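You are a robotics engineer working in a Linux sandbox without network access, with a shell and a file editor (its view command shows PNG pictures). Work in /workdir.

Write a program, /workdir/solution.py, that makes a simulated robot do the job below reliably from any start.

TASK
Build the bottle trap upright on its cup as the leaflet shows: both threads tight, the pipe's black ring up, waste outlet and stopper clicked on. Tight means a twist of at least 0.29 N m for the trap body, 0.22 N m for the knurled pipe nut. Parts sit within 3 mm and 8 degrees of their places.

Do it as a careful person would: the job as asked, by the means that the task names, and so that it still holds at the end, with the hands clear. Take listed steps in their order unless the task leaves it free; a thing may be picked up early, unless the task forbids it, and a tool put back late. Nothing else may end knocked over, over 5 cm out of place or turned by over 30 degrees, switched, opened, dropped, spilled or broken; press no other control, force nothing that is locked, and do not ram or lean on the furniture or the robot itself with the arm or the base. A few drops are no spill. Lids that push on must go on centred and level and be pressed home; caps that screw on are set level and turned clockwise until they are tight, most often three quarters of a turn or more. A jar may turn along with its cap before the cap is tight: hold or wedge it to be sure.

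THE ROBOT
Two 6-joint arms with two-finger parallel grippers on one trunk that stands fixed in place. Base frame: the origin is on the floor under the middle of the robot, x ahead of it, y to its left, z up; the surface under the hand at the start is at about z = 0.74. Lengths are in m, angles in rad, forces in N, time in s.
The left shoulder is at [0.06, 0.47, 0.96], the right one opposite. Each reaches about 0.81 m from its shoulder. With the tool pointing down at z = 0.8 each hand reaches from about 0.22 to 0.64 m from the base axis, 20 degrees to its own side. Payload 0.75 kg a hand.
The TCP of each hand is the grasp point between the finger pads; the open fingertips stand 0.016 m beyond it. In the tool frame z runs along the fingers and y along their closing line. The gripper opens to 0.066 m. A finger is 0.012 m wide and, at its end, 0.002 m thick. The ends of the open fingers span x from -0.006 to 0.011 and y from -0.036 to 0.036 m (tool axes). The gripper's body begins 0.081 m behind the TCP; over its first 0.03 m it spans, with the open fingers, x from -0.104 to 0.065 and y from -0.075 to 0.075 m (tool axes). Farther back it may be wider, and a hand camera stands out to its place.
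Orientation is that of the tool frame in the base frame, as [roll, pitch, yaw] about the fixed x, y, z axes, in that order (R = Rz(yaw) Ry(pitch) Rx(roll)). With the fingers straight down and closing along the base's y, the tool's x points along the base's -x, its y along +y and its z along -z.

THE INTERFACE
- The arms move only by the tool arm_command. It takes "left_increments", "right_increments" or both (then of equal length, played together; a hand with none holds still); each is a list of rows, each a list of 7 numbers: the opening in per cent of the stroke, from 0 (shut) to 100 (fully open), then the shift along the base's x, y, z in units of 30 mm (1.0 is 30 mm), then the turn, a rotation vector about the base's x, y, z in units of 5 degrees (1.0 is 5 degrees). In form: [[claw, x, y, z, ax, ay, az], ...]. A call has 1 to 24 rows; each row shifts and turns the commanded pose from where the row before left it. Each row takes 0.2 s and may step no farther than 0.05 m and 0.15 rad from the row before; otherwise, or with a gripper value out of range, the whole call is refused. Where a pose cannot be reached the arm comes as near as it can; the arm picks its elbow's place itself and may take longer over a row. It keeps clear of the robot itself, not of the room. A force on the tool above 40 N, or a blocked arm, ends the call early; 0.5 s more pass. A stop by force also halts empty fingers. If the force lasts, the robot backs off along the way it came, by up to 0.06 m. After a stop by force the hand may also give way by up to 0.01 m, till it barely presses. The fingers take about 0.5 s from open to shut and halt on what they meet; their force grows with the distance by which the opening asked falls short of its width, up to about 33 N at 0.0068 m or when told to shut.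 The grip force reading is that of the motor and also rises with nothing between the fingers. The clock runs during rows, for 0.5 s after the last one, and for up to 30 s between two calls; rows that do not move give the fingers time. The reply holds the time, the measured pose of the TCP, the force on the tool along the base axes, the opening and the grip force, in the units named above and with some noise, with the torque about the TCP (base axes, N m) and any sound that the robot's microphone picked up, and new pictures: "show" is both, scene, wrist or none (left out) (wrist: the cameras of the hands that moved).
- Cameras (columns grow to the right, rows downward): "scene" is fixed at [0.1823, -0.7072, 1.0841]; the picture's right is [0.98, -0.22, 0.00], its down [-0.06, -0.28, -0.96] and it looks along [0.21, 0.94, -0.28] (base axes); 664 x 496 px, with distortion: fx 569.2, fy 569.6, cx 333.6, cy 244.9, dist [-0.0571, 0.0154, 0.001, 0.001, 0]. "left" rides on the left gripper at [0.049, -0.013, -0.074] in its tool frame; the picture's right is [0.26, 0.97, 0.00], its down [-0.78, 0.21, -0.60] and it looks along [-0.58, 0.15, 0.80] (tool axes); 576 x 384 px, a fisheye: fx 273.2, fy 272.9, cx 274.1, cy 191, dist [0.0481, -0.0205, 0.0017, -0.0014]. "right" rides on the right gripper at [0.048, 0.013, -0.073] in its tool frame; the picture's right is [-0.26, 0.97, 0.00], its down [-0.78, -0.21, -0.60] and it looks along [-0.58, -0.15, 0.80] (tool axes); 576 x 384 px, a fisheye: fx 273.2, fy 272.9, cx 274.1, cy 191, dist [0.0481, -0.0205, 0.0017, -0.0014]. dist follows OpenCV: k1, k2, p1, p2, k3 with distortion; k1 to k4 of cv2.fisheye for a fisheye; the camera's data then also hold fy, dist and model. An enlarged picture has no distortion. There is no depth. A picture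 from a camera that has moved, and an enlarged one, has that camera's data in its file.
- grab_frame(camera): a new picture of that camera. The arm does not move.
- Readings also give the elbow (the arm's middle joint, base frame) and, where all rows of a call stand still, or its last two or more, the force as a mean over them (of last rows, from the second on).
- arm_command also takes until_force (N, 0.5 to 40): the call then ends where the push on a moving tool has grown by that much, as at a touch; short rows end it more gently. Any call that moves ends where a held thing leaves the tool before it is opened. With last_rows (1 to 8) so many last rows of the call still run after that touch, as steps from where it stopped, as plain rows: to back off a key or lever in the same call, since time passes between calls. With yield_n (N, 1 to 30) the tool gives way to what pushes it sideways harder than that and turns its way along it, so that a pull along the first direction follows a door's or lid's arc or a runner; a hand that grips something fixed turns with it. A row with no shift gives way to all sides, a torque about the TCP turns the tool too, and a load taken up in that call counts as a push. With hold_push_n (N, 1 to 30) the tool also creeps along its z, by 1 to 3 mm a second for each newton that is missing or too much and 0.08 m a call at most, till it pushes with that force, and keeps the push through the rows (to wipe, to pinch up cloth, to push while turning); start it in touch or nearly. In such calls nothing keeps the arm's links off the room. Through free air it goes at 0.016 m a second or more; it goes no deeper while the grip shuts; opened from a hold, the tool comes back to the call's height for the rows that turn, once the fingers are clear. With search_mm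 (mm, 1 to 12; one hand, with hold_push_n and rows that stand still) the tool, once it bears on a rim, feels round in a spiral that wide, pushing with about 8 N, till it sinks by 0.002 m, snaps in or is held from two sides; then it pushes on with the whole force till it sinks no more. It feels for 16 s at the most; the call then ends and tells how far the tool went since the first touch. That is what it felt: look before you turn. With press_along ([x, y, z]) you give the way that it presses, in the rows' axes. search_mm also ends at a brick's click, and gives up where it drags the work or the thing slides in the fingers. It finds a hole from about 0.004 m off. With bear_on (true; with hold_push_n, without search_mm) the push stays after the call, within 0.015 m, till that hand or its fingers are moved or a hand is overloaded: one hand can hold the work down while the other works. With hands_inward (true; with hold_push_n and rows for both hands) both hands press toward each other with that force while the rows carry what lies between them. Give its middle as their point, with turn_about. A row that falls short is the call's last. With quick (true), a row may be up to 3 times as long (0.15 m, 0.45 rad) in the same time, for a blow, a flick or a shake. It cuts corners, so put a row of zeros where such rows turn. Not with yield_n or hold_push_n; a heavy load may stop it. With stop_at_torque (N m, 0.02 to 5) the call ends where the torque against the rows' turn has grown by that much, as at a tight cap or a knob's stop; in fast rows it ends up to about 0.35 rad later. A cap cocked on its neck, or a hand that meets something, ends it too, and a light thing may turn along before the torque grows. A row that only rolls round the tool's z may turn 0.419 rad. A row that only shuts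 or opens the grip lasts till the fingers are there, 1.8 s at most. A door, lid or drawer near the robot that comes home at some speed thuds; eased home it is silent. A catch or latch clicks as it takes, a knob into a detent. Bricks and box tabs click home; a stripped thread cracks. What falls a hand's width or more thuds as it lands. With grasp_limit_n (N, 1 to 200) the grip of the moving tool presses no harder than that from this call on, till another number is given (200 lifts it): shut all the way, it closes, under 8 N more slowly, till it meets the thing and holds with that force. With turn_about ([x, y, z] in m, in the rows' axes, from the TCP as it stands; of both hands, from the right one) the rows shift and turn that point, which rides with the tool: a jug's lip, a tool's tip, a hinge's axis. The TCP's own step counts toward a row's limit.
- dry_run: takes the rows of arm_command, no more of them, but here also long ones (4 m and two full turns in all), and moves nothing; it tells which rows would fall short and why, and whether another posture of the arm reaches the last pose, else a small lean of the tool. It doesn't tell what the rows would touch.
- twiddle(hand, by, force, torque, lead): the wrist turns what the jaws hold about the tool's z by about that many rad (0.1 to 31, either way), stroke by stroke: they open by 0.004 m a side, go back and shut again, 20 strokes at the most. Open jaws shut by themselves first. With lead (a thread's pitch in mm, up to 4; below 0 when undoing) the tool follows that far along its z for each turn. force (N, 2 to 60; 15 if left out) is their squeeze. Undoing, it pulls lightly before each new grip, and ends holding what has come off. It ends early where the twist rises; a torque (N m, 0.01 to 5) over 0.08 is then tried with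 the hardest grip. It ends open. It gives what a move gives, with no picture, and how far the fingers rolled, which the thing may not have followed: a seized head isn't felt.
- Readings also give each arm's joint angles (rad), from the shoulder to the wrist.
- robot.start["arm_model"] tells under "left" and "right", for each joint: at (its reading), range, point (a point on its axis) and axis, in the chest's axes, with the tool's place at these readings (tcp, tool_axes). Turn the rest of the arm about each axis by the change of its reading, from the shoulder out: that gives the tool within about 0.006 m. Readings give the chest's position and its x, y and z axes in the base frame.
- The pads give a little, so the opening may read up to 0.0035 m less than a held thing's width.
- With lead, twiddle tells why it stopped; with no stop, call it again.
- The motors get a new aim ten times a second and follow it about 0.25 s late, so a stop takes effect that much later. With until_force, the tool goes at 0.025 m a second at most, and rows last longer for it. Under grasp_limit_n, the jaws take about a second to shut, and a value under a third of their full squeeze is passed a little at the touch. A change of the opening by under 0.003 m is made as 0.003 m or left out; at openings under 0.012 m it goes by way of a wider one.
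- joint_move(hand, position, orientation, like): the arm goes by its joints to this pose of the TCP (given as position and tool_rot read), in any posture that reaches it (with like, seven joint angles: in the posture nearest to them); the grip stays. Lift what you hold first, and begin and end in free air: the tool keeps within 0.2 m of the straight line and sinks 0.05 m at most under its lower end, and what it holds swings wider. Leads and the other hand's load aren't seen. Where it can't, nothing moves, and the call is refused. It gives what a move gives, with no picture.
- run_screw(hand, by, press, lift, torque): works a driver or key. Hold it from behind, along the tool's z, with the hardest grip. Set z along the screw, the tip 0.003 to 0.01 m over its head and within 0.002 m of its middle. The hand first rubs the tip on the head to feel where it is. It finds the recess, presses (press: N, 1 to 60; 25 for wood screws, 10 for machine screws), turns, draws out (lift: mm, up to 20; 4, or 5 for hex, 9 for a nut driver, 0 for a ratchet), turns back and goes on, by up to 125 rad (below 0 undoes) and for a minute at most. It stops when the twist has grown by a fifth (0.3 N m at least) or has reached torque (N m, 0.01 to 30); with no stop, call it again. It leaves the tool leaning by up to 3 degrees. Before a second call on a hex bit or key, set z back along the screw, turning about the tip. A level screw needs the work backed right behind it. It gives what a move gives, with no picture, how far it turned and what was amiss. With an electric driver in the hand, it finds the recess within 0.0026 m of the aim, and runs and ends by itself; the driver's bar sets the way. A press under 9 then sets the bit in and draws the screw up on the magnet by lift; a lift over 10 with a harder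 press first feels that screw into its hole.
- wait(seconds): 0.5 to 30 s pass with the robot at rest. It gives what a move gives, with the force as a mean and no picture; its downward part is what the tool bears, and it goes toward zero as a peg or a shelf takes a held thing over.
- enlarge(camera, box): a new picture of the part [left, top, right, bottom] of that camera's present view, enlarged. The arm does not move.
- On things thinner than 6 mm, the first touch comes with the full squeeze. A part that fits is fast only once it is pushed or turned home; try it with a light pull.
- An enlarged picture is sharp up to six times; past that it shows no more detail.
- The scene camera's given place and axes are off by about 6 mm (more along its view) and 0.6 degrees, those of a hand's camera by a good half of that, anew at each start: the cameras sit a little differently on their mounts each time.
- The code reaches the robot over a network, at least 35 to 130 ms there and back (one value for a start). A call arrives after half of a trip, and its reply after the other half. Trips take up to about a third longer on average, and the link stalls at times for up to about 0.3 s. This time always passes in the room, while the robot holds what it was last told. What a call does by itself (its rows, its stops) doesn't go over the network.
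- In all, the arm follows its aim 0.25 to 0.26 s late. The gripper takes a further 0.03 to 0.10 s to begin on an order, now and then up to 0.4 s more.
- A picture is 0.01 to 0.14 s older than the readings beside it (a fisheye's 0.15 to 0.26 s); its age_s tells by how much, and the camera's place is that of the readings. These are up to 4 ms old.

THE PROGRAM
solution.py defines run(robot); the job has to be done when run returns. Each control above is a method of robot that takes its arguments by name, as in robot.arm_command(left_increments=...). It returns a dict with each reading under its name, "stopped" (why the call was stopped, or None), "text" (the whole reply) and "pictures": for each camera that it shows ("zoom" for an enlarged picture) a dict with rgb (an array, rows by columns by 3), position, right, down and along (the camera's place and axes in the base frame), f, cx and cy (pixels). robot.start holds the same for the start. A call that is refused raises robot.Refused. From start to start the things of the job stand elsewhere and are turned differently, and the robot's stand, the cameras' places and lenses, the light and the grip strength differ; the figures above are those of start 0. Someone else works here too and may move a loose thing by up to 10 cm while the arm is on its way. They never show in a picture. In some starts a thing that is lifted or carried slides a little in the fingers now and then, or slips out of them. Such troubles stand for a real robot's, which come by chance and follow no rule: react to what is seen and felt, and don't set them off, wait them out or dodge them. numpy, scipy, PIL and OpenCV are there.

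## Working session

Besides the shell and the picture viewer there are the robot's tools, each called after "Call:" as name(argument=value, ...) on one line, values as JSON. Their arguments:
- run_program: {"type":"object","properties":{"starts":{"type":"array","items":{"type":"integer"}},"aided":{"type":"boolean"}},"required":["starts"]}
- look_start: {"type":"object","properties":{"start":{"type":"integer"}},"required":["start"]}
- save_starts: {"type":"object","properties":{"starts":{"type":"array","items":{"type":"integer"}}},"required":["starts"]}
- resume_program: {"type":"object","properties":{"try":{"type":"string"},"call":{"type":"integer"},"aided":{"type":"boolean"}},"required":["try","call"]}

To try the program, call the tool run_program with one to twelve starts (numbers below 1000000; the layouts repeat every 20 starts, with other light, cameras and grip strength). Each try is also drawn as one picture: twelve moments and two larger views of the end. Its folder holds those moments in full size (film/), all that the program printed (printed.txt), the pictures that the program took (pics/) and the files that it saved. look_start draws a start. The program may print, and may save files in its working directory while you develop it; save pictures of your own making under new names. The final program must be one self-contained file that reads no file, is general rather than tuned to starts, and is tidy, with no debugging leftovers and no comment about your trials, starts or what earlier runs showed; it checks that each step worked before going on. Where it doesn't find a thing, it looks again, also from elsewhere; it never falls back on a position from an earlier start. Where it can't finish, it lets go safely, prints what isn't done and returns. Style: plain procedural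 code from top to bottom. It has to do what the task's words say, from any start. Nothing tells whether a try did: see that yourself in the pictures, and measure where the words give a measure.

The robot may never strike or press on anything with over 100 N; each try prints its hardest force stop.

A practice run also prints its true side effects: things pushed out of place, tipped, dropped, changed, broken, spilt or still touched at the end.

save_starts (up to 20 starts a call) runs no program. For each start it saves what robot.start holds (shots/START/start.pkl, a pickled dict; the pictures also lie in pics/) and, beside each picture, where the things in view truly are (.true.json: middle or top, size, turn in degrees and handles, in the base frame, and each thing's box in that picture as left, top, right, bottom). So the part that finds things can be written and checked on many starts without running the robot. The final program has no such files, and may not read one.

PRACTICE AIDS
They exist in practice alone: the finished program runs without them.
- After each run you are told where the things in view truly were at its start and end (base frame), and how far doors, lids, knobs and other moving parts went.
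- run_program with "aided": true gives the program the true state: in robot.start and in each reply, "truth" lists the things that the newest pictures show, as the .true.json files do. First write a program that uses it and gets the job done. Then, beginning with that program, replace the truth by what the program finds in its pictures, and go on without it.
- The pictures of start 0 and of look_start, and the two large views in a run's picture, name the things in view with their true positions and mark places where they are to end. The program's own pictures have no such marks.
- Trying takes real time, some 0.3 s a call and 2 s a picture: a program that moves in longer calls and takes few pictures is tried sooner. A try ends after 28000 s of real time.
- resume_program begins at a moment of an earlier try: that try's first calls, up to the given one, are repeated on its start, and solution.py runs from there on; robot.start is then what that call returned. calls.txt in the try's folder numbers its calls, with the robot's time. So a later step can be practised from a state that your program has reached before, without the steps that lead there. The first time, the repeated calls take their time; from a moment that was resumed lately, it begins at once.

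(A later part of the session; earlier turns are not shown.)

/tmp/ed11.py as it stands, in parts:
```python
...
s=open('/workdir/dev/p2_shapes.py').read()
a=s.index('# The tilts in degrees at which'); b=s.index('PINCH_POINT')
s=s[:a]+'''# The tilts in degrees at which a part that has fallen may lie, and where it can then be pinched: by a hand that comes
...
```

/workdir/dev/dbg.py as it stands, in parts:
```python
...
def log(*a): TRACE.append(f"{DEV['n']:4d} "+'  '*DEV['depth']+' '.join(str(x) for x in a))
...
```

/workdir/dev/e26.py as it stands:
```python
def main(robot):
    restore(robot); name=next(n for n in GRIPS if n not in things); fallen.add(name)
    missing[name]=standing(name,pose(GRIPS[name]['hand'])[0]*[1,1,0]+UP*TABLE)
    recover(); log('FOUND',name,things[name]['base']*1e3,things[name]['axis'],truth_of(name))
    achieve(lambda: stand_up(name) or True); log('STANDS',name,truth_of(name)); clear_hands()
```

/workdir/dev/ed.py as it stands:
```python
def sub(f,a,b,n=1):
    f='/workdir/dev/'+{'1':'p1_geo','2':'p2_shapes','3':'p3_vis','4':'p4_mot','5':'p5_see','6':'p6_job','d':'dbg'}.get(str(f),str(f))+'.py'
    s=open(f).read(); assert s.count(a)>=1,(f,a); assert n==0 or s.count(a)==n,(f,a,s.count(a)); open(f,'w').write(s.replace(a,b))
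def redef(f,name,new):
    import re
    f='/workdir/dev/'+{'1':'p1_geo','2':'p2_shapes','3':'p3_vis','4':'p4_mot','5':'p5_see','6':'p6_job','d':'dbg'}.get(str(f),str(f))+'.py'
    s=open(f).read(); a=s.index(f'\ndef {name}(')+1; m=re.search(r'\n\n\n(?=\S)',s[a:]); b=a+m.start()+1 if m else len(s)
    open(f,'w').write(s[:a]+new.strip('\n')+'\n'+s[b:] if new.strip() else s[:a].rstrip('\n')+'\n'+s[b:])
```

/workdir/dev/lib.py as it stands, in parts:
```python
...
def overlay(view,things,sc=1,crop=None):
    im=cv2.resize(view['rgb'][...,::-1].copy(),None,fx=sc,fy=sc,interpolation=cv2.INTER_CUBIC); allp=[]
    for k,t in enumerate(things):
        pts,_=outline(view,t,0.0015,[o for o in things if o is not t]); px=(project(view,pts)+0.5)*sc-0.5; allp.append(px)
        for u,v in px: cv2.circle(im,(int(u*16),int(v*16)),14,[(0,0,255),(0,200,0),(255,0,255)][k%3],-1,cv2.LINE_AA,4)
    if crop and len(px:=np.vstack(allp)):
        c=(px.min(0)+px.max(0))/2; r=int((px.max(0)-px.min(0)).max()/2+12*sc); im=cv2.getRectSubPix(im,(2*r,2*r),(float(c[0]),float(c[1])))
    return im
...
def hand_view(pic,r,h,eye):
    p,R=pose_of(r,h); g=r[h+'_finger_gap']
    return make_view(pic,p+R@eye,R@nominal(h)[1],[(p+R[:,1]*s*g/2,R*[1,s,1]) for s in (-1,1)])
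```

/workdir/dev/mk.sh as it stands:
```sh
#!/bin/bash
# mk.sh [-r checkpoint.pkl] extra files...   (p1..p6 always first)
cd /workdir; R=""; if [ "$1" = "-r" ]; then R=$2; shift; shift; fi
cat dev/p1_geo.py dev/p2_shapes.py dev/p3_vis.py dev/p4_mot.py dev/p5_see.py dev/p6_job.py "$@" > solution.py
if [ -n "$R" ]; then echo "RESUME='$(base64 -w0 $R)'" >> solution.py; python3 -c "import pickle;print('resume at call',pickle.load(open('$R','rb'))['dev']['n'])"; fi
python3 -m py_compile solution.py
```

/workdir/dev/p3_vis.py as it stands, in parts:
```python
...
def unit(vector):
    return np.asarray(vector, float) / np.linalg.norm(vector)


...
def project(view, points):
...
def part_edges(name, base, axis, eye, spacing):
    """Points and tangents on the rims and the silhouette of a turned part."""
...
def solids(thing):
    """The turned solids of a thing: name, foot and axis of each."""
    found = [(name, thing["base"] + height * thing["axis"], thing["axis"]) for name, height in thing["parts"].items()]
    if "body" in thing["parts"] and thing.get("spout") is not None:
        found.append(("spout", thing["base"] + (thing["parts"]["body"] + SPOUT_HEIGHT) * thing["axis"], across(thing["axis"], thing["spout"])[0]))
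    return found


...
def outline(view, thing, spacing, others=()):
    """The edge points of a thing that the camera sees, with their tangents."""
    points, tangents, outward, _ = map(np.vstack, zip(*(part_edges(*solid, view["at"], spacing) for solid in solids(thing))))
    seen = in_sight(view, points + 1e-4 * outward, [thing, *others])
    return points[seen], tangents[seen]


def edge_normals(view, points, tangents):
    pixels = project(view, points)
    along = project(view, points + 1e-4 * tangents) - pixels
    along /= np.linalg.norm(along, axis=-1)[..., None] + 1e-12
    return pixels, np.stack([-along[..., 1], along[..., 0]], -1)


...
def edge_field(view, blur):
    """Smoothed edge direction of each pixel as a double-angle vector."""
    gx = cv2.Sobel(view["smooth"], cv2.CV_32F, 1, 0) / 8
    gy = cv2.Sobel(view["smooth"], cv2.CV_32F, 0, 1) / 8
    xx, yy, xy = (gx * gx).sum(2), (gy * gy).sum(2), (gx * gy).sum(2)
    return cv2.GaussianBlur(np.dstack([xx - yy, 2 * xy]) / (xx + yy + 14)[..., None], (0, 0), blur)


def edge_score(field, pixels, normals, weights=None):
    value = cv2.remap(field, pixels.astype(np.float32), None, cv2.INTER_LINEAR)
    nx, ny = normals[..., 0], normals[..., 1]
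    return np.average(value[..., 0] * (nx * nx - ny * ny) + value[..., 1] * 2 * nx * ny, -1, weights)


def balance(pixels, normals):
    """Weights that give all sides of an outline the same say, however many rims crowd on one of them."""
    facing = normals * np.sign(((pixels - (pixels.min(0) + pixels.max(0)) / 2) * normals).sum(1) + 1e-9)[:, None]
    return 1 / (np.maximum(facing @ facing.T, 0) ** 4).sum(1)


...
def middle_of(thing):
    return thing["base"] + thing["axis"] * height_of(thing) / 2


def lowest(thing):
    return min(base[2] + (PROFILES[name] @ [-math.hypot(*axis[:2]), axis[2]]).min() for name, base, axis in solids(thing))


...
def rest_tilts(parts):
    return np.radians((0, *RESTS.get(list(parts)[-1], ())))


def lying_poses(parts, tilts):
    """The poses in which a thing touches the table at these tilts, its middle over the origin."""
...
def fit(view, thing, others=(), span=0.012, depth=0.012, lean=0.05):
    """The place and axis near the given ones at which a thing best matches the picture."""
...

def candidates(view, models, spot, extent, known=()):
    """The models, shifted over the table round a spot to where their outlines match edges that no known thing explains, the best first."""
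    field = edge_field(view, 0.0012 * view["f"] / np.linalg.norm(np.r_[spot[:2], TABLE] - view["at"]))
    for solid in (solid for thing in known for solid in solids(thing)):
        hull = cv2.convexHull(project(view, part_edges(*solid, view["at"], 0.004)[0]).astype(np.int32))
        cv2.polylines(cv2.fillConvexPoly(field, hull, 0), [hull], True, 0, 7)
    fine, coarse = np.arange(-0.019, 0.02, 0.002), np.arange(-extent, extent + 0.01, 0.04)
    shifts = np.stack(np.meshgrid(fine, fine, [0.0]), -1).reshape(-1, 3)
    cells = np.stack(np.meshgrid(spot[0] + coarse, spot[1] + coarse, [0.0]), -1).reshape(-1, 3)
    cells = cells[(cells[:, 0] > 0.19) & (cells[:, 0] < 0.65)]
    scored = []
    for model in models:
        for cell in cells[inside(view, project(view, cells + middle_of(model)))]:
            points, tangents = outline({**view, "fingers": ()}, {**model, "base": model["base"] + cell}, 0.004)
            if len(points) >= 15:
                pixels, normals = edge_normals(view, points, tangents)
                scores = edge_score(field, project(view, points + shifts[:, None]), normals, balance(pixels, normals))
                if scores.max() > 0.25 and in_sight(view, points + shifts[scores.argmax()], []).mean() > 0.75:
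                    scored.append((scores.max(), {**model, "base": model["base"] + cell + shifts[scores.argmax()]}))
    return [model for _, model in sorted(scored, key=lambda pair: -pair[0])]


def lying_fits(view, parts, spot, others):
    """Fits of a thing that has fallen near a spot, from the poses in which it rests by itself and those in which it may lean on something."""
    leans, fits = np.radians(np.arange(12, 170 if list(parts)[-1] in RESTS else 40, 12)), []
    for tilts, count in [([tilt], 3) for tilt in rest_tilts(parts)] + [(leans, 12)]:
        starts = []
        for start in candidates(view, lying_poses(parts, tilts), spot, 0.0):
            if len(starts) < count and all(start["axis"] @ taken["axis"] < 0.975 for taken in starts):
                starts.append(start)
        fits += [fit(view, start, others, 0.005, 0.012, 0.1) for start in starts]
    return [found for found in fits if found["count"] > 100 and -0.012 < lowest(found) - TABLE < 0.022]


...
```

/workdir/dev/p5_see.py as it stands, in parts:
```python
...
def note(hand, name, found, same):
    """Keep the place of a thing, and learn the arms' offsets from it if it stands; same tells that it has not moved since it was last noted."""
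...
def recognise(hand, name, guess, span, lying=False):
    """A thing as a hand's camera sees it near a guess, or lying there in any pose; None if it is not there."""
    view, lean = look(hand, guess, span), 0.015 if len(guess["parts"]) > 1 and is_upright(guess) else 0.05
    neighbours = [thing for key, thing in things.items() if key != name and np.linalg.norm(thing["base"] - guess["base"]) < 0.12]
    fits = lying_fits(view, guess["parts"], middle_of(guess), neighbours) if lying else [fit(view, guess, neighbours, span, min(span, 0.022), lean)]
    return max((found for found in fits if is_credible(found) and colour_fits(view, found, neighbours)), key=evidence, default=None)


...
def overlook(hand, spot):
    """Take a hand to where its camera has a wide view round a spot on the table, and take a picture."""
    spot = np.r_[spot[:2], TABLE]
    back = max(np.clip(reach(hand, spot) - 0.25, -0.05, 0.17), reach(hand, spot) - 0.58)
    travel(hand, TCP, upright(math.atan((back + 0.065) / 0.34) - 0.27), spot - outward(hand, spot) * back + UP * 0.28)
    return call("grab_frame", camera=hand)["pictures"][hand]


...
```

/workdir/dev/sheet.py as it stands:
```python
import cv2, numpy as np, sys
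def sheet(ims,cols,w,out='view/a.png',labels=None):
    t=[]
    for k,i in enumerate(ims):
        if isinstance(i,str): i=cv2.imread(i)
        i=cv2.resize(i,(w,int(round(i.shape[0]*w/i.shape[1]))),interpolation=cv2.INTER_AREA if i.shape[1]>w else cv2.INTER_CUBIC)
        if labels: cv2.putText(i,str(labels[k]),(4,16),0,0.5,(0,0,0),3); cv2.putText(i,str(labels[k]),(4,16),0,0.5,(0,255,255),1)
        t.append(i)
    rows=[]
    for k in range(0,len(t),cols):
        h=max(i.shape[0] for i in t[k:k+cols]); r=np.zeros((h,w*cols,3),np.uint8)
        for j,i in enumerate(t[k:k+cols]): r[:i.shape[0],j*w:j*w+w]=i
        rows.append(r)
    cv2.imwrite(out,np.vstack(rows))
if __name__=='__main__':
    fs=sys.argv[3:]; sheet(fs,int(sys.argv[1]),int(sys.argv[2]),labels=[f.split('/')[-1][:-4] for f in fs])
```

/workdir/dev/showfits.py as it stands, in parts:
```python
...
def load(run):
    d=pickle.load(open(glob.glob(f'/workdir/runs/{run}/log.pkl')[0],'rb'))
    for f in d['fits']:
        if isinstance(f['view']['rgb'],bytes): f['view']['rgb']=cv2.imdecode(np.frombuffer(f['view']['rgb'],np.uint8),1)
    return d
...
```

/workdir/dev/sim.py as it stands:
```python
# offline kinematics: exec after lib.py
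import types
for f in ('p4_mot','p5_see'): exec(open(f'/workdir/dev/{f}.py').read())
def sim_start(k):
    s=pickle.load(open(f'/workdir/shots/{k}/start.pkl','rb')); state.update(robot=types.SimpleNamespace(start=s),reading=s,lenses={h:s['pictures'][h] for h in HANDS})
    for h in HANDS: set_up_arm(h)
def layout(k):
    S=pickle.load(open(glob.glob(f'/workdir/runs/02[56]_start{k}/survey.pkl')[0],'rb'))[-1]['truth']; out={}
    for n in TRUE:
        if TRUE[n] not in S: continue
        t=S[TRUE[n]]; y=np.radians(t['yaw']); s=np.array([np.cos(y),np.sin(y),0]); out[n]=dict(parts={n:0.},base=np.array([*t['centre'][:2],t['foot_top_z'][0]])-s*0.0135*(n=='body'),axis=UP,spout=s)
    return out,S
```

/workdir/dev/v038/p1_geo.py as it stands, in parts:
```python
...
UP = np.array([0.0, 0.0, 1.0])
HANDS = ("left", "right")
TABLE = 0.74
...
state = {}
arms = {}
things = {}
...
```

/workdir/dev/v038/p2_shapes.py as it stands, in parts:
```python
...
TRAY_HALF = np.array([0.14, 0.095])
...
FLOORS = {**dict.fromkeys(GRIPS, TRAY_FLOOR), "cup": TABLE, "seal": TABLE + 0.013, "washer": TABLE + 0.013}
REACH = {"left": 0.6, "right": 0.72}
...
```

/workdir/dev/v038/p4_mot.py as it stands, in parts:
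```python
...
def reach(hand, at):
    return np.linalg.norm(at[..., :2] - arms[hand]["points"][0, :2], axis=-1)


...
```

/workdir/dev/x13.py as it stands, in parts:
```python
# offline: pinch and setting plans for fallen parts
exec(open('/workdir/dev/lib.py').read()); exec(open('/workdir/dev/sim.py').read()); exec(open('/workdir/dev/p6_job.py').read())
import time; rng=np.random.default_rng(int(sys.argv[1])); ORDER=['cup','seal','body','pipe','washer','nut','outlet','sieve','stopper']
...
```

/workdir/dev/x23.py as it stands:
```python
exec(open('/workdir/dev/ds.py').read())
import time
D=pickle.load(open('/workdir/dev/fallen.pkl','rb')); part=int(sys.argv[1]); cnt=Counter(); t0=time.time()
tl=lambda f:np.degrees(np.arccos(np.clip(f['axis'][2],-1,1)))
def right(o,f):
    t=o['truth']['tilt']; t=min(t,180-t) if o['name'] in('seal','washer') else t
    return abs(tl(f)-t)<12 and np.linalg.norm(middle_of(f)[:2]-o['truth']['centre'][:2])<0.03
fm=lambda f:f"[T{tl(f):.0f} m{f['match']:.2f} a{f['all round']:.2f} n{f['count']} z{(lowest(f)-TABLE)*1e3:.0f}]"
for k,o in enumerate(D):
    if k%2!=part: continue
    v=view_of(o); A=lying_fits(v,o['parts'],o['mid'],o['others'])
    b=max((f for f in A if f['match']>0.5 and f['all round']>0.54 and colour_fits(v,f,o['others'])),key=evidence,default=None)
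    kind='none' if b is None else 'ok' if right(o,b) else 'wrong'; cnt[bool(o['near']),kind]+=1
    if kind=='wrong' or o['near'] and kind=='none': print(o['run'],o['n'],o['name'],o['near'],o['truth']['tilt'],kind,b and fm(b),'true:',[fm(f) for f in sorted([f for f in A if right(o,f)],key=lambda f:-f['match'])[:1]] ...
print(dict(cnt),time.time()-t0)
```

```bash
cd /workdir; ls runs/039_start2/pics | grep left.png | head -5; cat > dev/x24.py <<'E'
exec(open('/workdir/dev/lib.py').read()); exec(open('/workdir/dev/sim.py').read())
import time
run='039_start2'; d=pickle.load(open(f'/workdir/runs/{run}/log.pkl','rb')); sim_start(2); arms.update(d['arms']); things.update(d['things'])
files=sorted(glob.glob(f'/workdir/runs/{run}/pics/*_left.png')); calls=[l for l in d['log'] if l['name']=='grab_frame' and l['kw']['camera']=='left']
files=files[-len(calls):]; ims=[]
for f,l in list(zip(files,calls))[:2]:
    state['reading']=l['r']; pic={**json.load(open(f[:-3]+'json')),'rgb':cv2.imread(f)[...,::-1].copy()}; v=hand_view('left',pic)
    t0=time.time(); C=candidates(v,lying_poses({'body':0.},rest_tilts({'body':0.})),np.array([0.39,0.27]),0.08,list(things.values())); print(time.time()-t0,len(C))
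    S=[]
    for c in C:
        if len(S)<4 and all(np.linalg.norm(middle_of(c)-middle_of(s))>0.028 for s in S): S.append(c); print(middle_of(c)*1e3,c['axis'])
    ims.append(overlay(v,S[:1],2)); fld=edge_field(v,0.0012*v['f']/0.35); ims.append(cv2.resize(cv2.cvtColor((np.linalg.norm(fld,axis=2)*255).astype(np.uint8),8),None,fx=2,fy=2))
cv2.imwrite('/workdir/view/a.png',np.vstack([np.hstack([i[:500,200:1000] for i in ims[:2]]),np.hstack([i[:500,200:1000] for i in ims[2:]])]))
E
python3 dev/x24.py
```

```text
096_left.png
104_left.png
112_left.png
120_left.png
127_left.pngTraceback (most recent call last):
  File "/workdir/dev/x24.py", line 7, in <module>
    state['reading']=l['r']; pic={**json.load(open(f[:-3]+'json')),'rgb':cv2.imread(f)[...,::-1].copy()}; v=hand_view('left',pic)
                                                                                                            ~~~~~~~~~^^^^^^^^^^^^
  File "<string>", line 26, in hand_view
  File "<string>", line 57, in pose
  File "<string>", line 48, in joints
  File "<string>", line 13, in reading
KeyError: 'right_joint angles'
```

View /workdir/view/a.png

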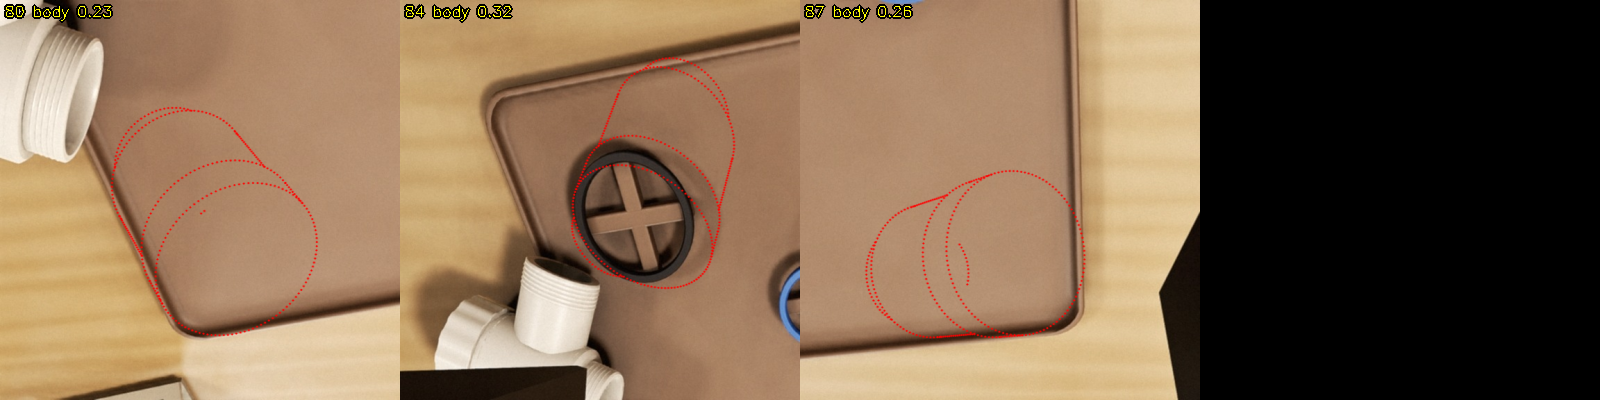

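```bash
cd /workdir; sed -i "s/state\['reading'\]=l\['r'\];/state['reading']=[m for m in d['log'] if m['n']<l['n'] and 'left_position' in m['r']][-1]['r'];/" dev/x24.py; python3 dev/x24.py; python3 - <<'E'
import cv2,numpy as np,glob
F=sorted(glob.glob('/workdir/runs/039_start2/pics/*_zoom.png')); F=[f for f in F if int(f.split('/')[-1][:3])>96][:10]
ims=[cv2.resize(cv2.imread(f),(320,320)) for f in F]
a=cv2.imread('/workdir/view/a.png'); cv2.imwrite('/workdir/view/a.png',np.vstack([a,np.hstack(ims[:5]),np.hstack(ims[5:])]))
E
```

```text
8.848461627960205 49
[345.   263.   785.84] [ 0.36 -0.3  -0.88]
[441.   303.   785.84] [-0.08 -0.46 -0.88]
[451.   175.   769.52] [ 0.77 -0.64 -0.03]
[299.   237.   785.84] [ 0.41 -0.23 -0.88]
8.446035623550415 53
[341.   259.   785.84] [ 0.41 -0.23 -0.88]
[447.   305.   785.84] [-0.16 -0.44 -0.88]
[453.   249.   785.84] [ 0.3  -0.36 -0.88]
[291.   313.   785.84] [ 0.23  0.41 -0.88]
```

View /workdir/view/a.png

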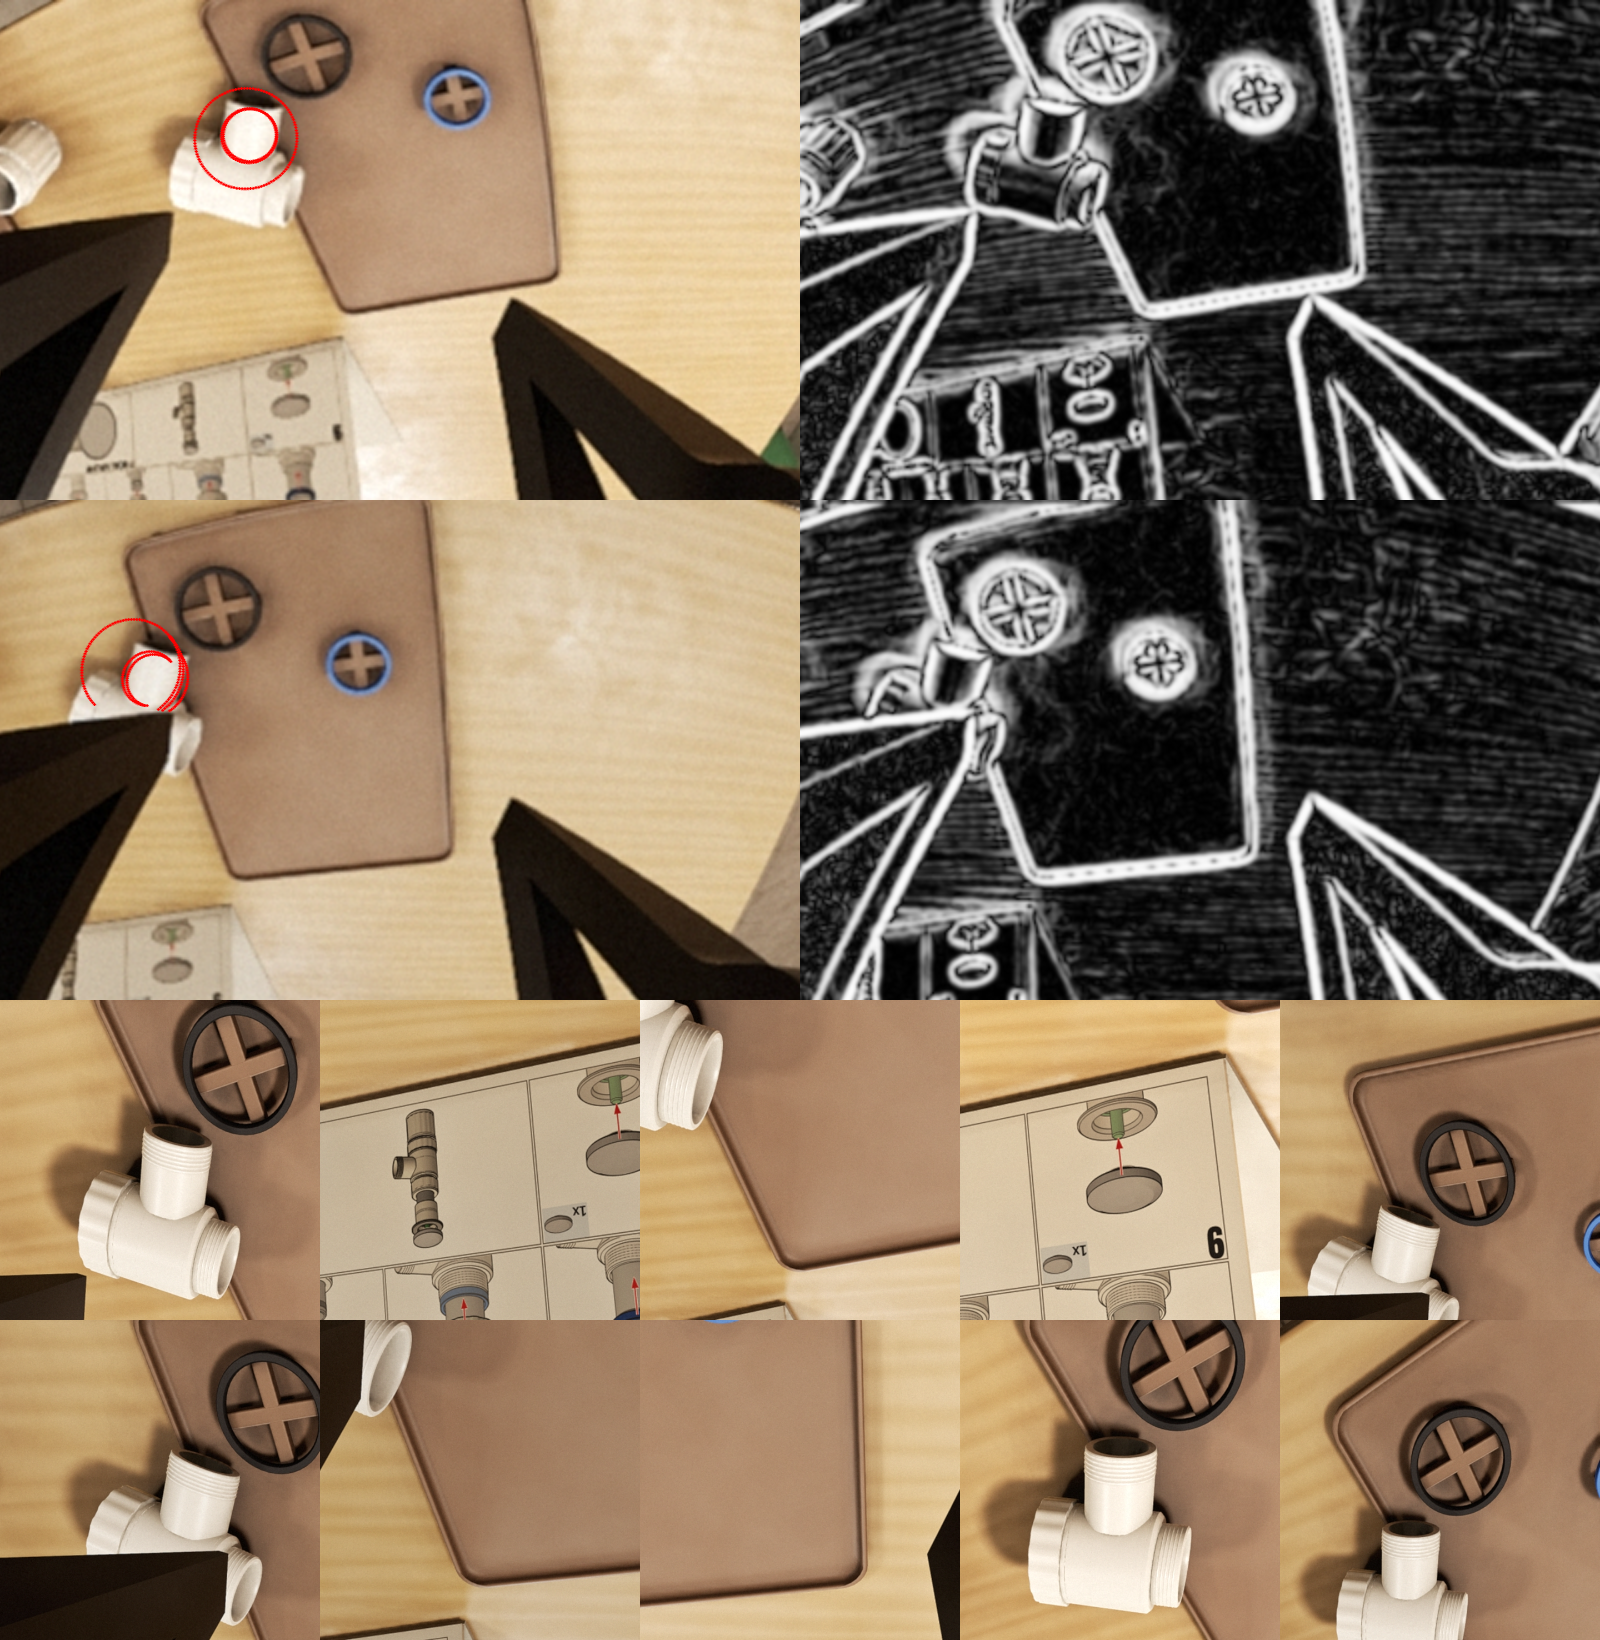

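```bash
cd /workdir; python3 - <<'E'
exec(open('/workdir/dev/ed.py').read())
sub(3,'candidates(view, lying_poses(parts, tilts), spot, 0.0)','candidates(view, lying_poses(parts, tilts), spot, 0.02, others)')
sub(3,'''        cv2.polylines(cv2.fillConvexPoly(field, hull, 0), [hull], True, 0, 7)''','''        cv2.polylines(cv2.fillConvexPoly(field, hull, 0), [hull], True, 0, 9)''')
E
cat > dev/x25.py <<'E'
exec(open('/workdir/dev/lib.py').read()); exec(open('/workdir/dev/sim.py').read())
import time
run='039_start2'; d=pickle.load(open(f'/workdir/runs/{run}/log.pkl','rb')); sim_start(2); arms.update(d['arms']); things.update(d['things'])
files=sorted(glob.glob(f'/workdir/runs/{run}/pics/*_zoom.png')); calls=[l for l in d['log'] if l['name']=='enlarge']
files=files[-len(calls):]; ims=[]
tl=lambda f:np.degrees(np.arccos(np.clip(f['axis'][2],-1,1)))
fm=lambda f:f"[T{tl(f):.0f} m{f['match']:.2f} a{f['all round']:.2f} n{f['count']} z{(lowest(f)-TABLE)*1e3:.0f} {middle_of(f)[:2]*1e3}]"
for k in (0,8):
    f,l=files[k],calls[k]
    state['reading']=[m for m in d['log'] if m['n']<l['n'] and 'left_position' in m['r']][-1]['r']; pic={**json.load(open(f[:-3]+'json')),'rgb':cv2.imread(f)[...,::-1].copy()}; v=hand_view('left',pic)
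    t0=time.time(); F=sorted(lying_fits(v,{'body':0.},np.array([0.345,0.263,0.78]),[things['seal']]),key=evidence,reverse=True); print(time.time()-t0,[fm(x) for x in F[:3]])
    ims+=[overlay(v,[x]) for x in F[:2]]
cv2.imwrite('/workdir/view/a.png',np.hstack([cv2.resize(i,(400,400)) for i in ims]))
E
python3 dev/x25.py
```

```text
10.025205612182617 []
9.734926223754883 []Traceback (most recent call last):
  File "/workdir/dev/x25.py", line 13, in <module>
    cv2.imwrite('/workdir/view/a.png',np.hstack([cv2.resize(i,(400,400)) for i in ims]))
                                      ~~~~~~~~~^^^^^^^^^^^^^^^^^^^^^^^^^^^^^^^^^^^^^^^^
    return _nx.concatenate(arrs, 1, dtype=dtype, casting=casting)
           ~~~~~~~~~~~~~~~^^^^^^^^^^^^^^^^^^^^^^^^^^^^^^^^^^^^^^^
ValueError: need at least one array to concatenate
```

View /workdir/view/a.png

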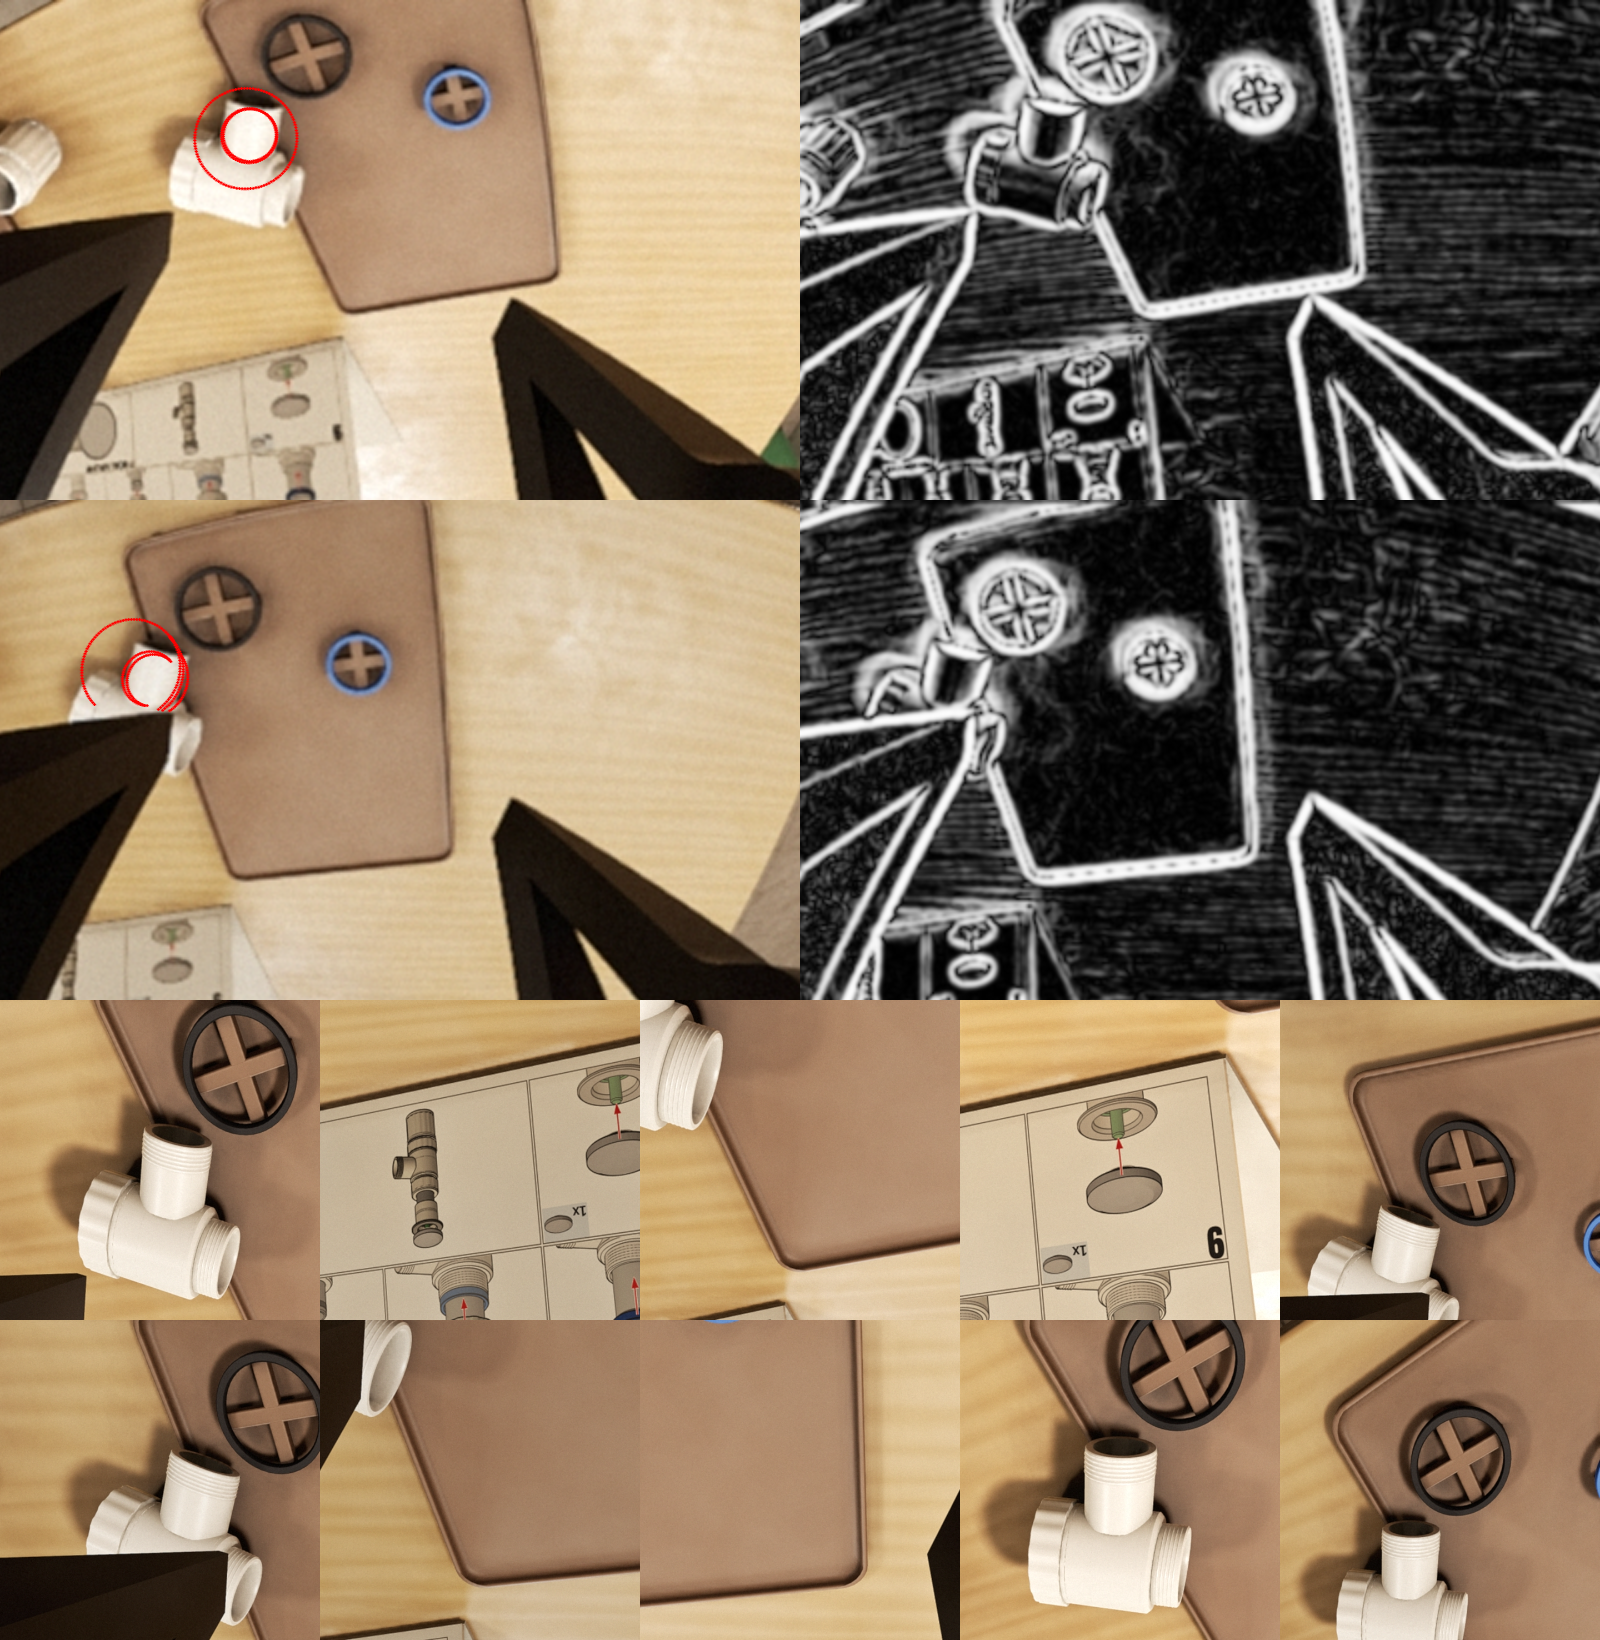

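```bash
cd /workdir; cat > dev/x26.py <<'E'
exec(open('/workdir/dev/x25.py').read().split('for k in')[0])
def best(v,models,spot,ext,blur=0.0012):
    field=edge_field(v,blur*v['f']/np.linalg.norm(np.r_[spot[:2],TABLE]-v['at'])); g=np.arange(-ext,ext+1e-9,0.002); sh=np.stack(np.meshgrid(g,g,[0.]),-1).reshape(-1,3); out=[]
    for m in models:
        m={**m,'base':m['base']+np.r_[spot[:2],0]}; p,t=outline({**v,'fingers':()},m,0.004); px,n=edge_normals(v,p,t); s=edge_score(field,project(v,p+sh[:,None]),n,balance(px,n)); out.append((s.max(),{**m,'base':m['base']+sh[s.argmax()]}))
    return sorted(out,key=lambda o:-o[0])
W=sorted(glob.glob(f'/workdir/runs/{run}/pics/*_left.png')); WC=[l for l in d['log'] if l['name']=='grab_frame' and l['kw']['camera']=='left']; W=W[-len(WC):]
for f,l in ((files[0],calls[0]),(files[8],calls[8]),(W[0],WC[0]),(W[2],WC[2])):
    state['reading']=[m for m in d['log'] if m['n']<l['n'] and 'left_position' in m['r']][-1]['r']; pic={**json.load(open(f[:-3]+'json')),'rgb':cv2.imread(f)[...,::-1].copy()}; v=hand_view('left',pic)
    for tilts in ([92],[80]):
        B=best(v,lying_poses({'body':0.},np.radians(tilts)),np.array([0.385,0.24]),0.02); x=fit(v,B[0][1],(),0.005,0.012,0.1)
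        print(f[-12:],tilts,[round(float(b[0]),2) for b in B[:3]],middle_of(B[0][1])*1e3,fm(x))
    ims.append(overlay(v,[x],1 if 'zoom' in f else 3,True))
cv2.imwrite('/workdir/view/a.png',np.hstack([cv2.resize(i,(380,380)) for i in ims]))
E
python3 dev/x26.py
```

```text
097_zoom.png [92] [0.18, 0.16, 0.15] [383.   236.   769.52] [T90 m0.45 a0.44 n989 z7 [380.56 239.2 ]]
097_zoom.png [80] [0.23, 0.18, 0.15] [381.   242.   776.43] [T79 m0.76 a0.78 n1002 z-0 [382.   241.28]]
113_zoom.png [92] [0.17, 0.15, 0.15] [383.   236.   769.52] [T90 m0.43 a0.41 n532 z12 [377.26 240.17]]
113_zoom.png [80] [0.2, 0.16, 0.14] [383.   242.   776.43] [T79 m0.76 a0.78 n1001 z1 [382.24 241.45]]
096_left.png [92] [0.27, 0.27, 0.26] [381.   236.   769.52] [T95 m0.71 a0.67 n592 z0 [370.89 247.98]]
096_left.png [80] [0.31, 0.24, 0.23] [381.   242.   776.43] [T80 m0.76 a0.76 n1006 z2 [380.41 241.99]]
112_left.png [92] [0.27, 0.25, 0.24] [383.   236.   769.52] [T96 m0.63 a0.61 n728 z23 [369.76 245.69]]
112_left.png [80] [0.26, 0.22, 0.21] [375.   238.   776.43] [T91 m0.54 a0.51 n532 z14 [377.6 239.8]]
```

```bash
cd /workdir; python3 - <<'E'
exec(open('/workdir/dev/ed.py').read())
sub(3,'candidates(view, lying_poses(parts, tilts), spot, 0.02, others)','candidates(view, lying_poses(parts, tilts), spot, 0.02, 0.1)')
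sub(3,'''def candidates(view, models, spot, extent, known=()):
    """The models, shifted over the table round a spot to where their outlines match edges that no known thing explains, the best first."""''','''def candidates(view, models, spot, extent, least, known=()):
    """The models, shifted over the table round a spot to where their outlines match the picture outside some known clouds of points, the best first."""''')
sub(3,'''    for solid in (solid for thing in known for solid in solids(thing)):
        hull = cv2.convexHull(project(view, part_edges(*solid, view["at"], 0.004)[0]).astype(np.int32))
        cv2.polylines(cv2.fillConvexPoly(field, hull, 0), [hull], True, 0, 9)''','''    for cloud in known:
        hull = cv2.convexHull(project(view, cloud).astype(np.int32))
        cv2.polylines(cv2.fillConvexPoly(field, hull, 0), [hull], True, 0, 11)''')
sub(3,'scores.max() > 0.25 and','scores.max() > least and')
redef(5,'search','''
def known_clouds(view, others):
    """Clouds of points that cover some things and the rims of the trays."""
    clouds = [part_edges(*solid, view["at"], 0.004)[0] for thing in others for solid in solids(thing)]
    for middle, axes in state.get("trays", ()):
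        corners = middle + np.array([[1, 1], [1, -1], [-1, -1], [-1, 1]]) * TRAY_HALF @ axes
        for rim in np.linspace(corners, np.roll(corners, 1, 0), 8, axis=1):
            clouds += [rim[k:k + 2] for k in range(7)]
    return clouds


def search(hand, picture, name, parts, spot):
    """Find a thing in a wide picture that a hand has just taken, and make sure of it by an enlarged one."""
    view, others, lying = hand_view(hand, picture), [thing for key, thing in things.items() if key != name], name in fallen
    if lying:
        guesses = candidates(view, lying_poses(parts, rest_tilts(parts)), spot, 0.2, 0.2, known_clouds(view, others))
        guesses = [guess for guess in guesses if any(reach(owner, middle_of(guess)) < REACH[owner] + 0.02 for owner in HANDS)]
    else:
        guesses = candidates(view, [{"parts": parts, "base": UP * FLOORS[name], "axis": UP}], spot, 0.28, 0.25)
    taken, tries = [middle_of(thing) - view["at"] for thing in others], 4 if lying else 3
    for guess in guesses:
        ray = middle_of(guess) - view["at"]
        if tries and all(np.linalg.norm(np.cross(unit(ray), known)) > 0.028 for known in taken):
            found = recognise(hand, name, guess, 0.035 if lying else 0.02, lying)
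            if found is not None:
                note(hand, name, found, False)
                return True
            taken.append(ray)
            tries -= 1
    return False
''')
sub(5,'min(span, 0.022), lean)','min(1.2 * span, 0.024), lean)')
E
grep -n "min(1.2" dev/p5_see.py; python3 dev/x25.py; dev/mk.sh -r runs/037_start2/ck_0070_dropped_body.pkl dev/dbg.py dev/e26.py
```

```text
113:    fits = lying_fits(view, guess["parts"], middle_of(guess), neighbours) if lying else [fit(view, guess, neighbours, span, min(1.2 * span, 0.024), lean)]
15.628994941711426 ['[T82 m0.58 a0.61 n1000 z3 [381.   242.42]]', '[T90 m0.45 a0.44 n987 z7 [380.54 239.23]]', '[T154 m0.45 a0.46 n398 z-0 [306.08 301.23]]']
16.12713360786438 ['[T83 m0.54 a0.52 n778 z11 [376.42 244.61]]', '[T24 m0.47 a0.47 n521 z1 [303.3  303.38]]', '[T152 m0.43 a0.43 n393 z3 [348.67 260.69]]']
resume at call 70
```

```bash
cd /workdir; python3 - <<'E'
exec(open('/workdir/dev/ed.py').read())
sub(5,'min(1.2 * span, 0.024), lean)','min(span, 0.024), lean)')
sub(5,'0.035 if lying else 0.02, lying','0.035 if lying else 0.022, lying')
sub(3,'''    return [found for found in fits if found["count"] > 100 and -0.012''','''    best = sorted((found for found in fits if found["count"] > 100), key=evidence)[-4:]
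    fits += [fit(view, found, others, 0.004, 0.008, 0.1) for found in best]
    return [found for found in fits if found["count"] > 100 and -0.012''')
E
python3 dev/x25.py; (python3 dev/x23.py 0 > /tmp/a0 2>&1 &); (python3 dev/x23.py 1 > /tmp/a1 2>&1 &) ; dev/mk.sh -r runs/037_start2/ck_0070_dropped_body.pkl dev/dbg.py dev/e26.py
```

```text
20.07339310646057 ['[T79 m0.76 a0.78 n1002 z-0 [381.99 241.29]]', '[T82 m0.58 a0.61 n1000 z3 [381.   242.42]]', '[T90 m0.45 a0.44 n987 z7 [380.54 239.23]]']
17.07970356941223 ['[T83 m0.55 a0.52 n778 z11 [376.19 244.73]]', '[T83 m0.54 a0.52 n778 z11 [376.42 244.61]]', '[T25 m0.47 a0.47 n556 z2 [303.86 303.22]]']
resume at call 70
```

Call:
resume_program(try="037_start2", call=70, aided=true)

```text
start 2: the program ran to its end; ended at 263 s after 31 calls; force stops 0; side effects: none; picture: runs/040_start2/film.png
truly, at the start (base frame, m): trap cup middle [0.438, 0.161, 0.77], turned -81.0 degrees; cup seal middle [0.318, 0.302, 0.755], turned -85.0 degrees; inlet pipe middle [0.51, -0.047, 0.795], turned -91.0 degrees; pipe washer middle [0.361, 0.386, 0.756], turned -85.0 degrees; hair sieve middle [0.425, -0.046, 0.762], turned -91.0 degrees; trap body middle [0.473, 0.366, 0.783], turned -85.0 degrees; knurled pipe nut middle [0.34, -0.045, 0.755], turned -91.0 degrees; waste outlet middle [0.464, -0.131, 0.765], turned -91.0 degrees; mushroom stopper middle [0.369, -0.13, 0.755], turned -91.0 degrees; brown waste tray middle [0.419, -0.086, 0.745], turned -91.0 degrees; brown trap tray middle [0.399, 0.349, 0.746], turned -85.0 degrees; bottle trap leaflet middle [0.703, 0.066, 0.873], turned -81.0 degrees
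truly, at the end (base frame, m): trap cup middle [0.325, 0.072, 0.77], turned -98.0 degrees; cup seal middle [0.318, 0.302, 0.755], turned -85.0 degrees; inlet pipe middle [0.51, -0.047, 0.795], turned -91.0 degrees; pipe washer middle [0.361, 0.386, 0.756], turned -85.0 degrees; hair sieve middle [0.425, -0.046, 0.762], turned -91.0 degrees; trap body middle [0.34, 0.151, 0.778], turned -60.0 degrees; knurled pipe nut middle [0.34, -0.045, 0.755], turned -91.0 degrees; waste outlet middle [0.464, -0.131, 0.765], turned -91.0 degrees; mushroom stopper middle [0.369, -0.13, 0.755], turned -91.0 degrees; brown trap tray middle [0.399, 0.349, 0.746], turned -85.0 degrees; brown waste tray middle [0.419, -0.086, 0.745], turned -91.0 degrees
real 213
```

```bash
cd /workdir; cat /tmp/a0 /tmp/a1 | cut -c1-170; dev/mk.sh dev/dbg.py
```

```text
035_start34 156 cup True 1 wrong [T133 m0.56 a0.57 n177 z-4] true: ['[T2 m0.50 a0.51 n823 z10]']
035_start34 174 cup False 1 wrong [T94 m0.52 a0.58 n481 z11] true: []
```

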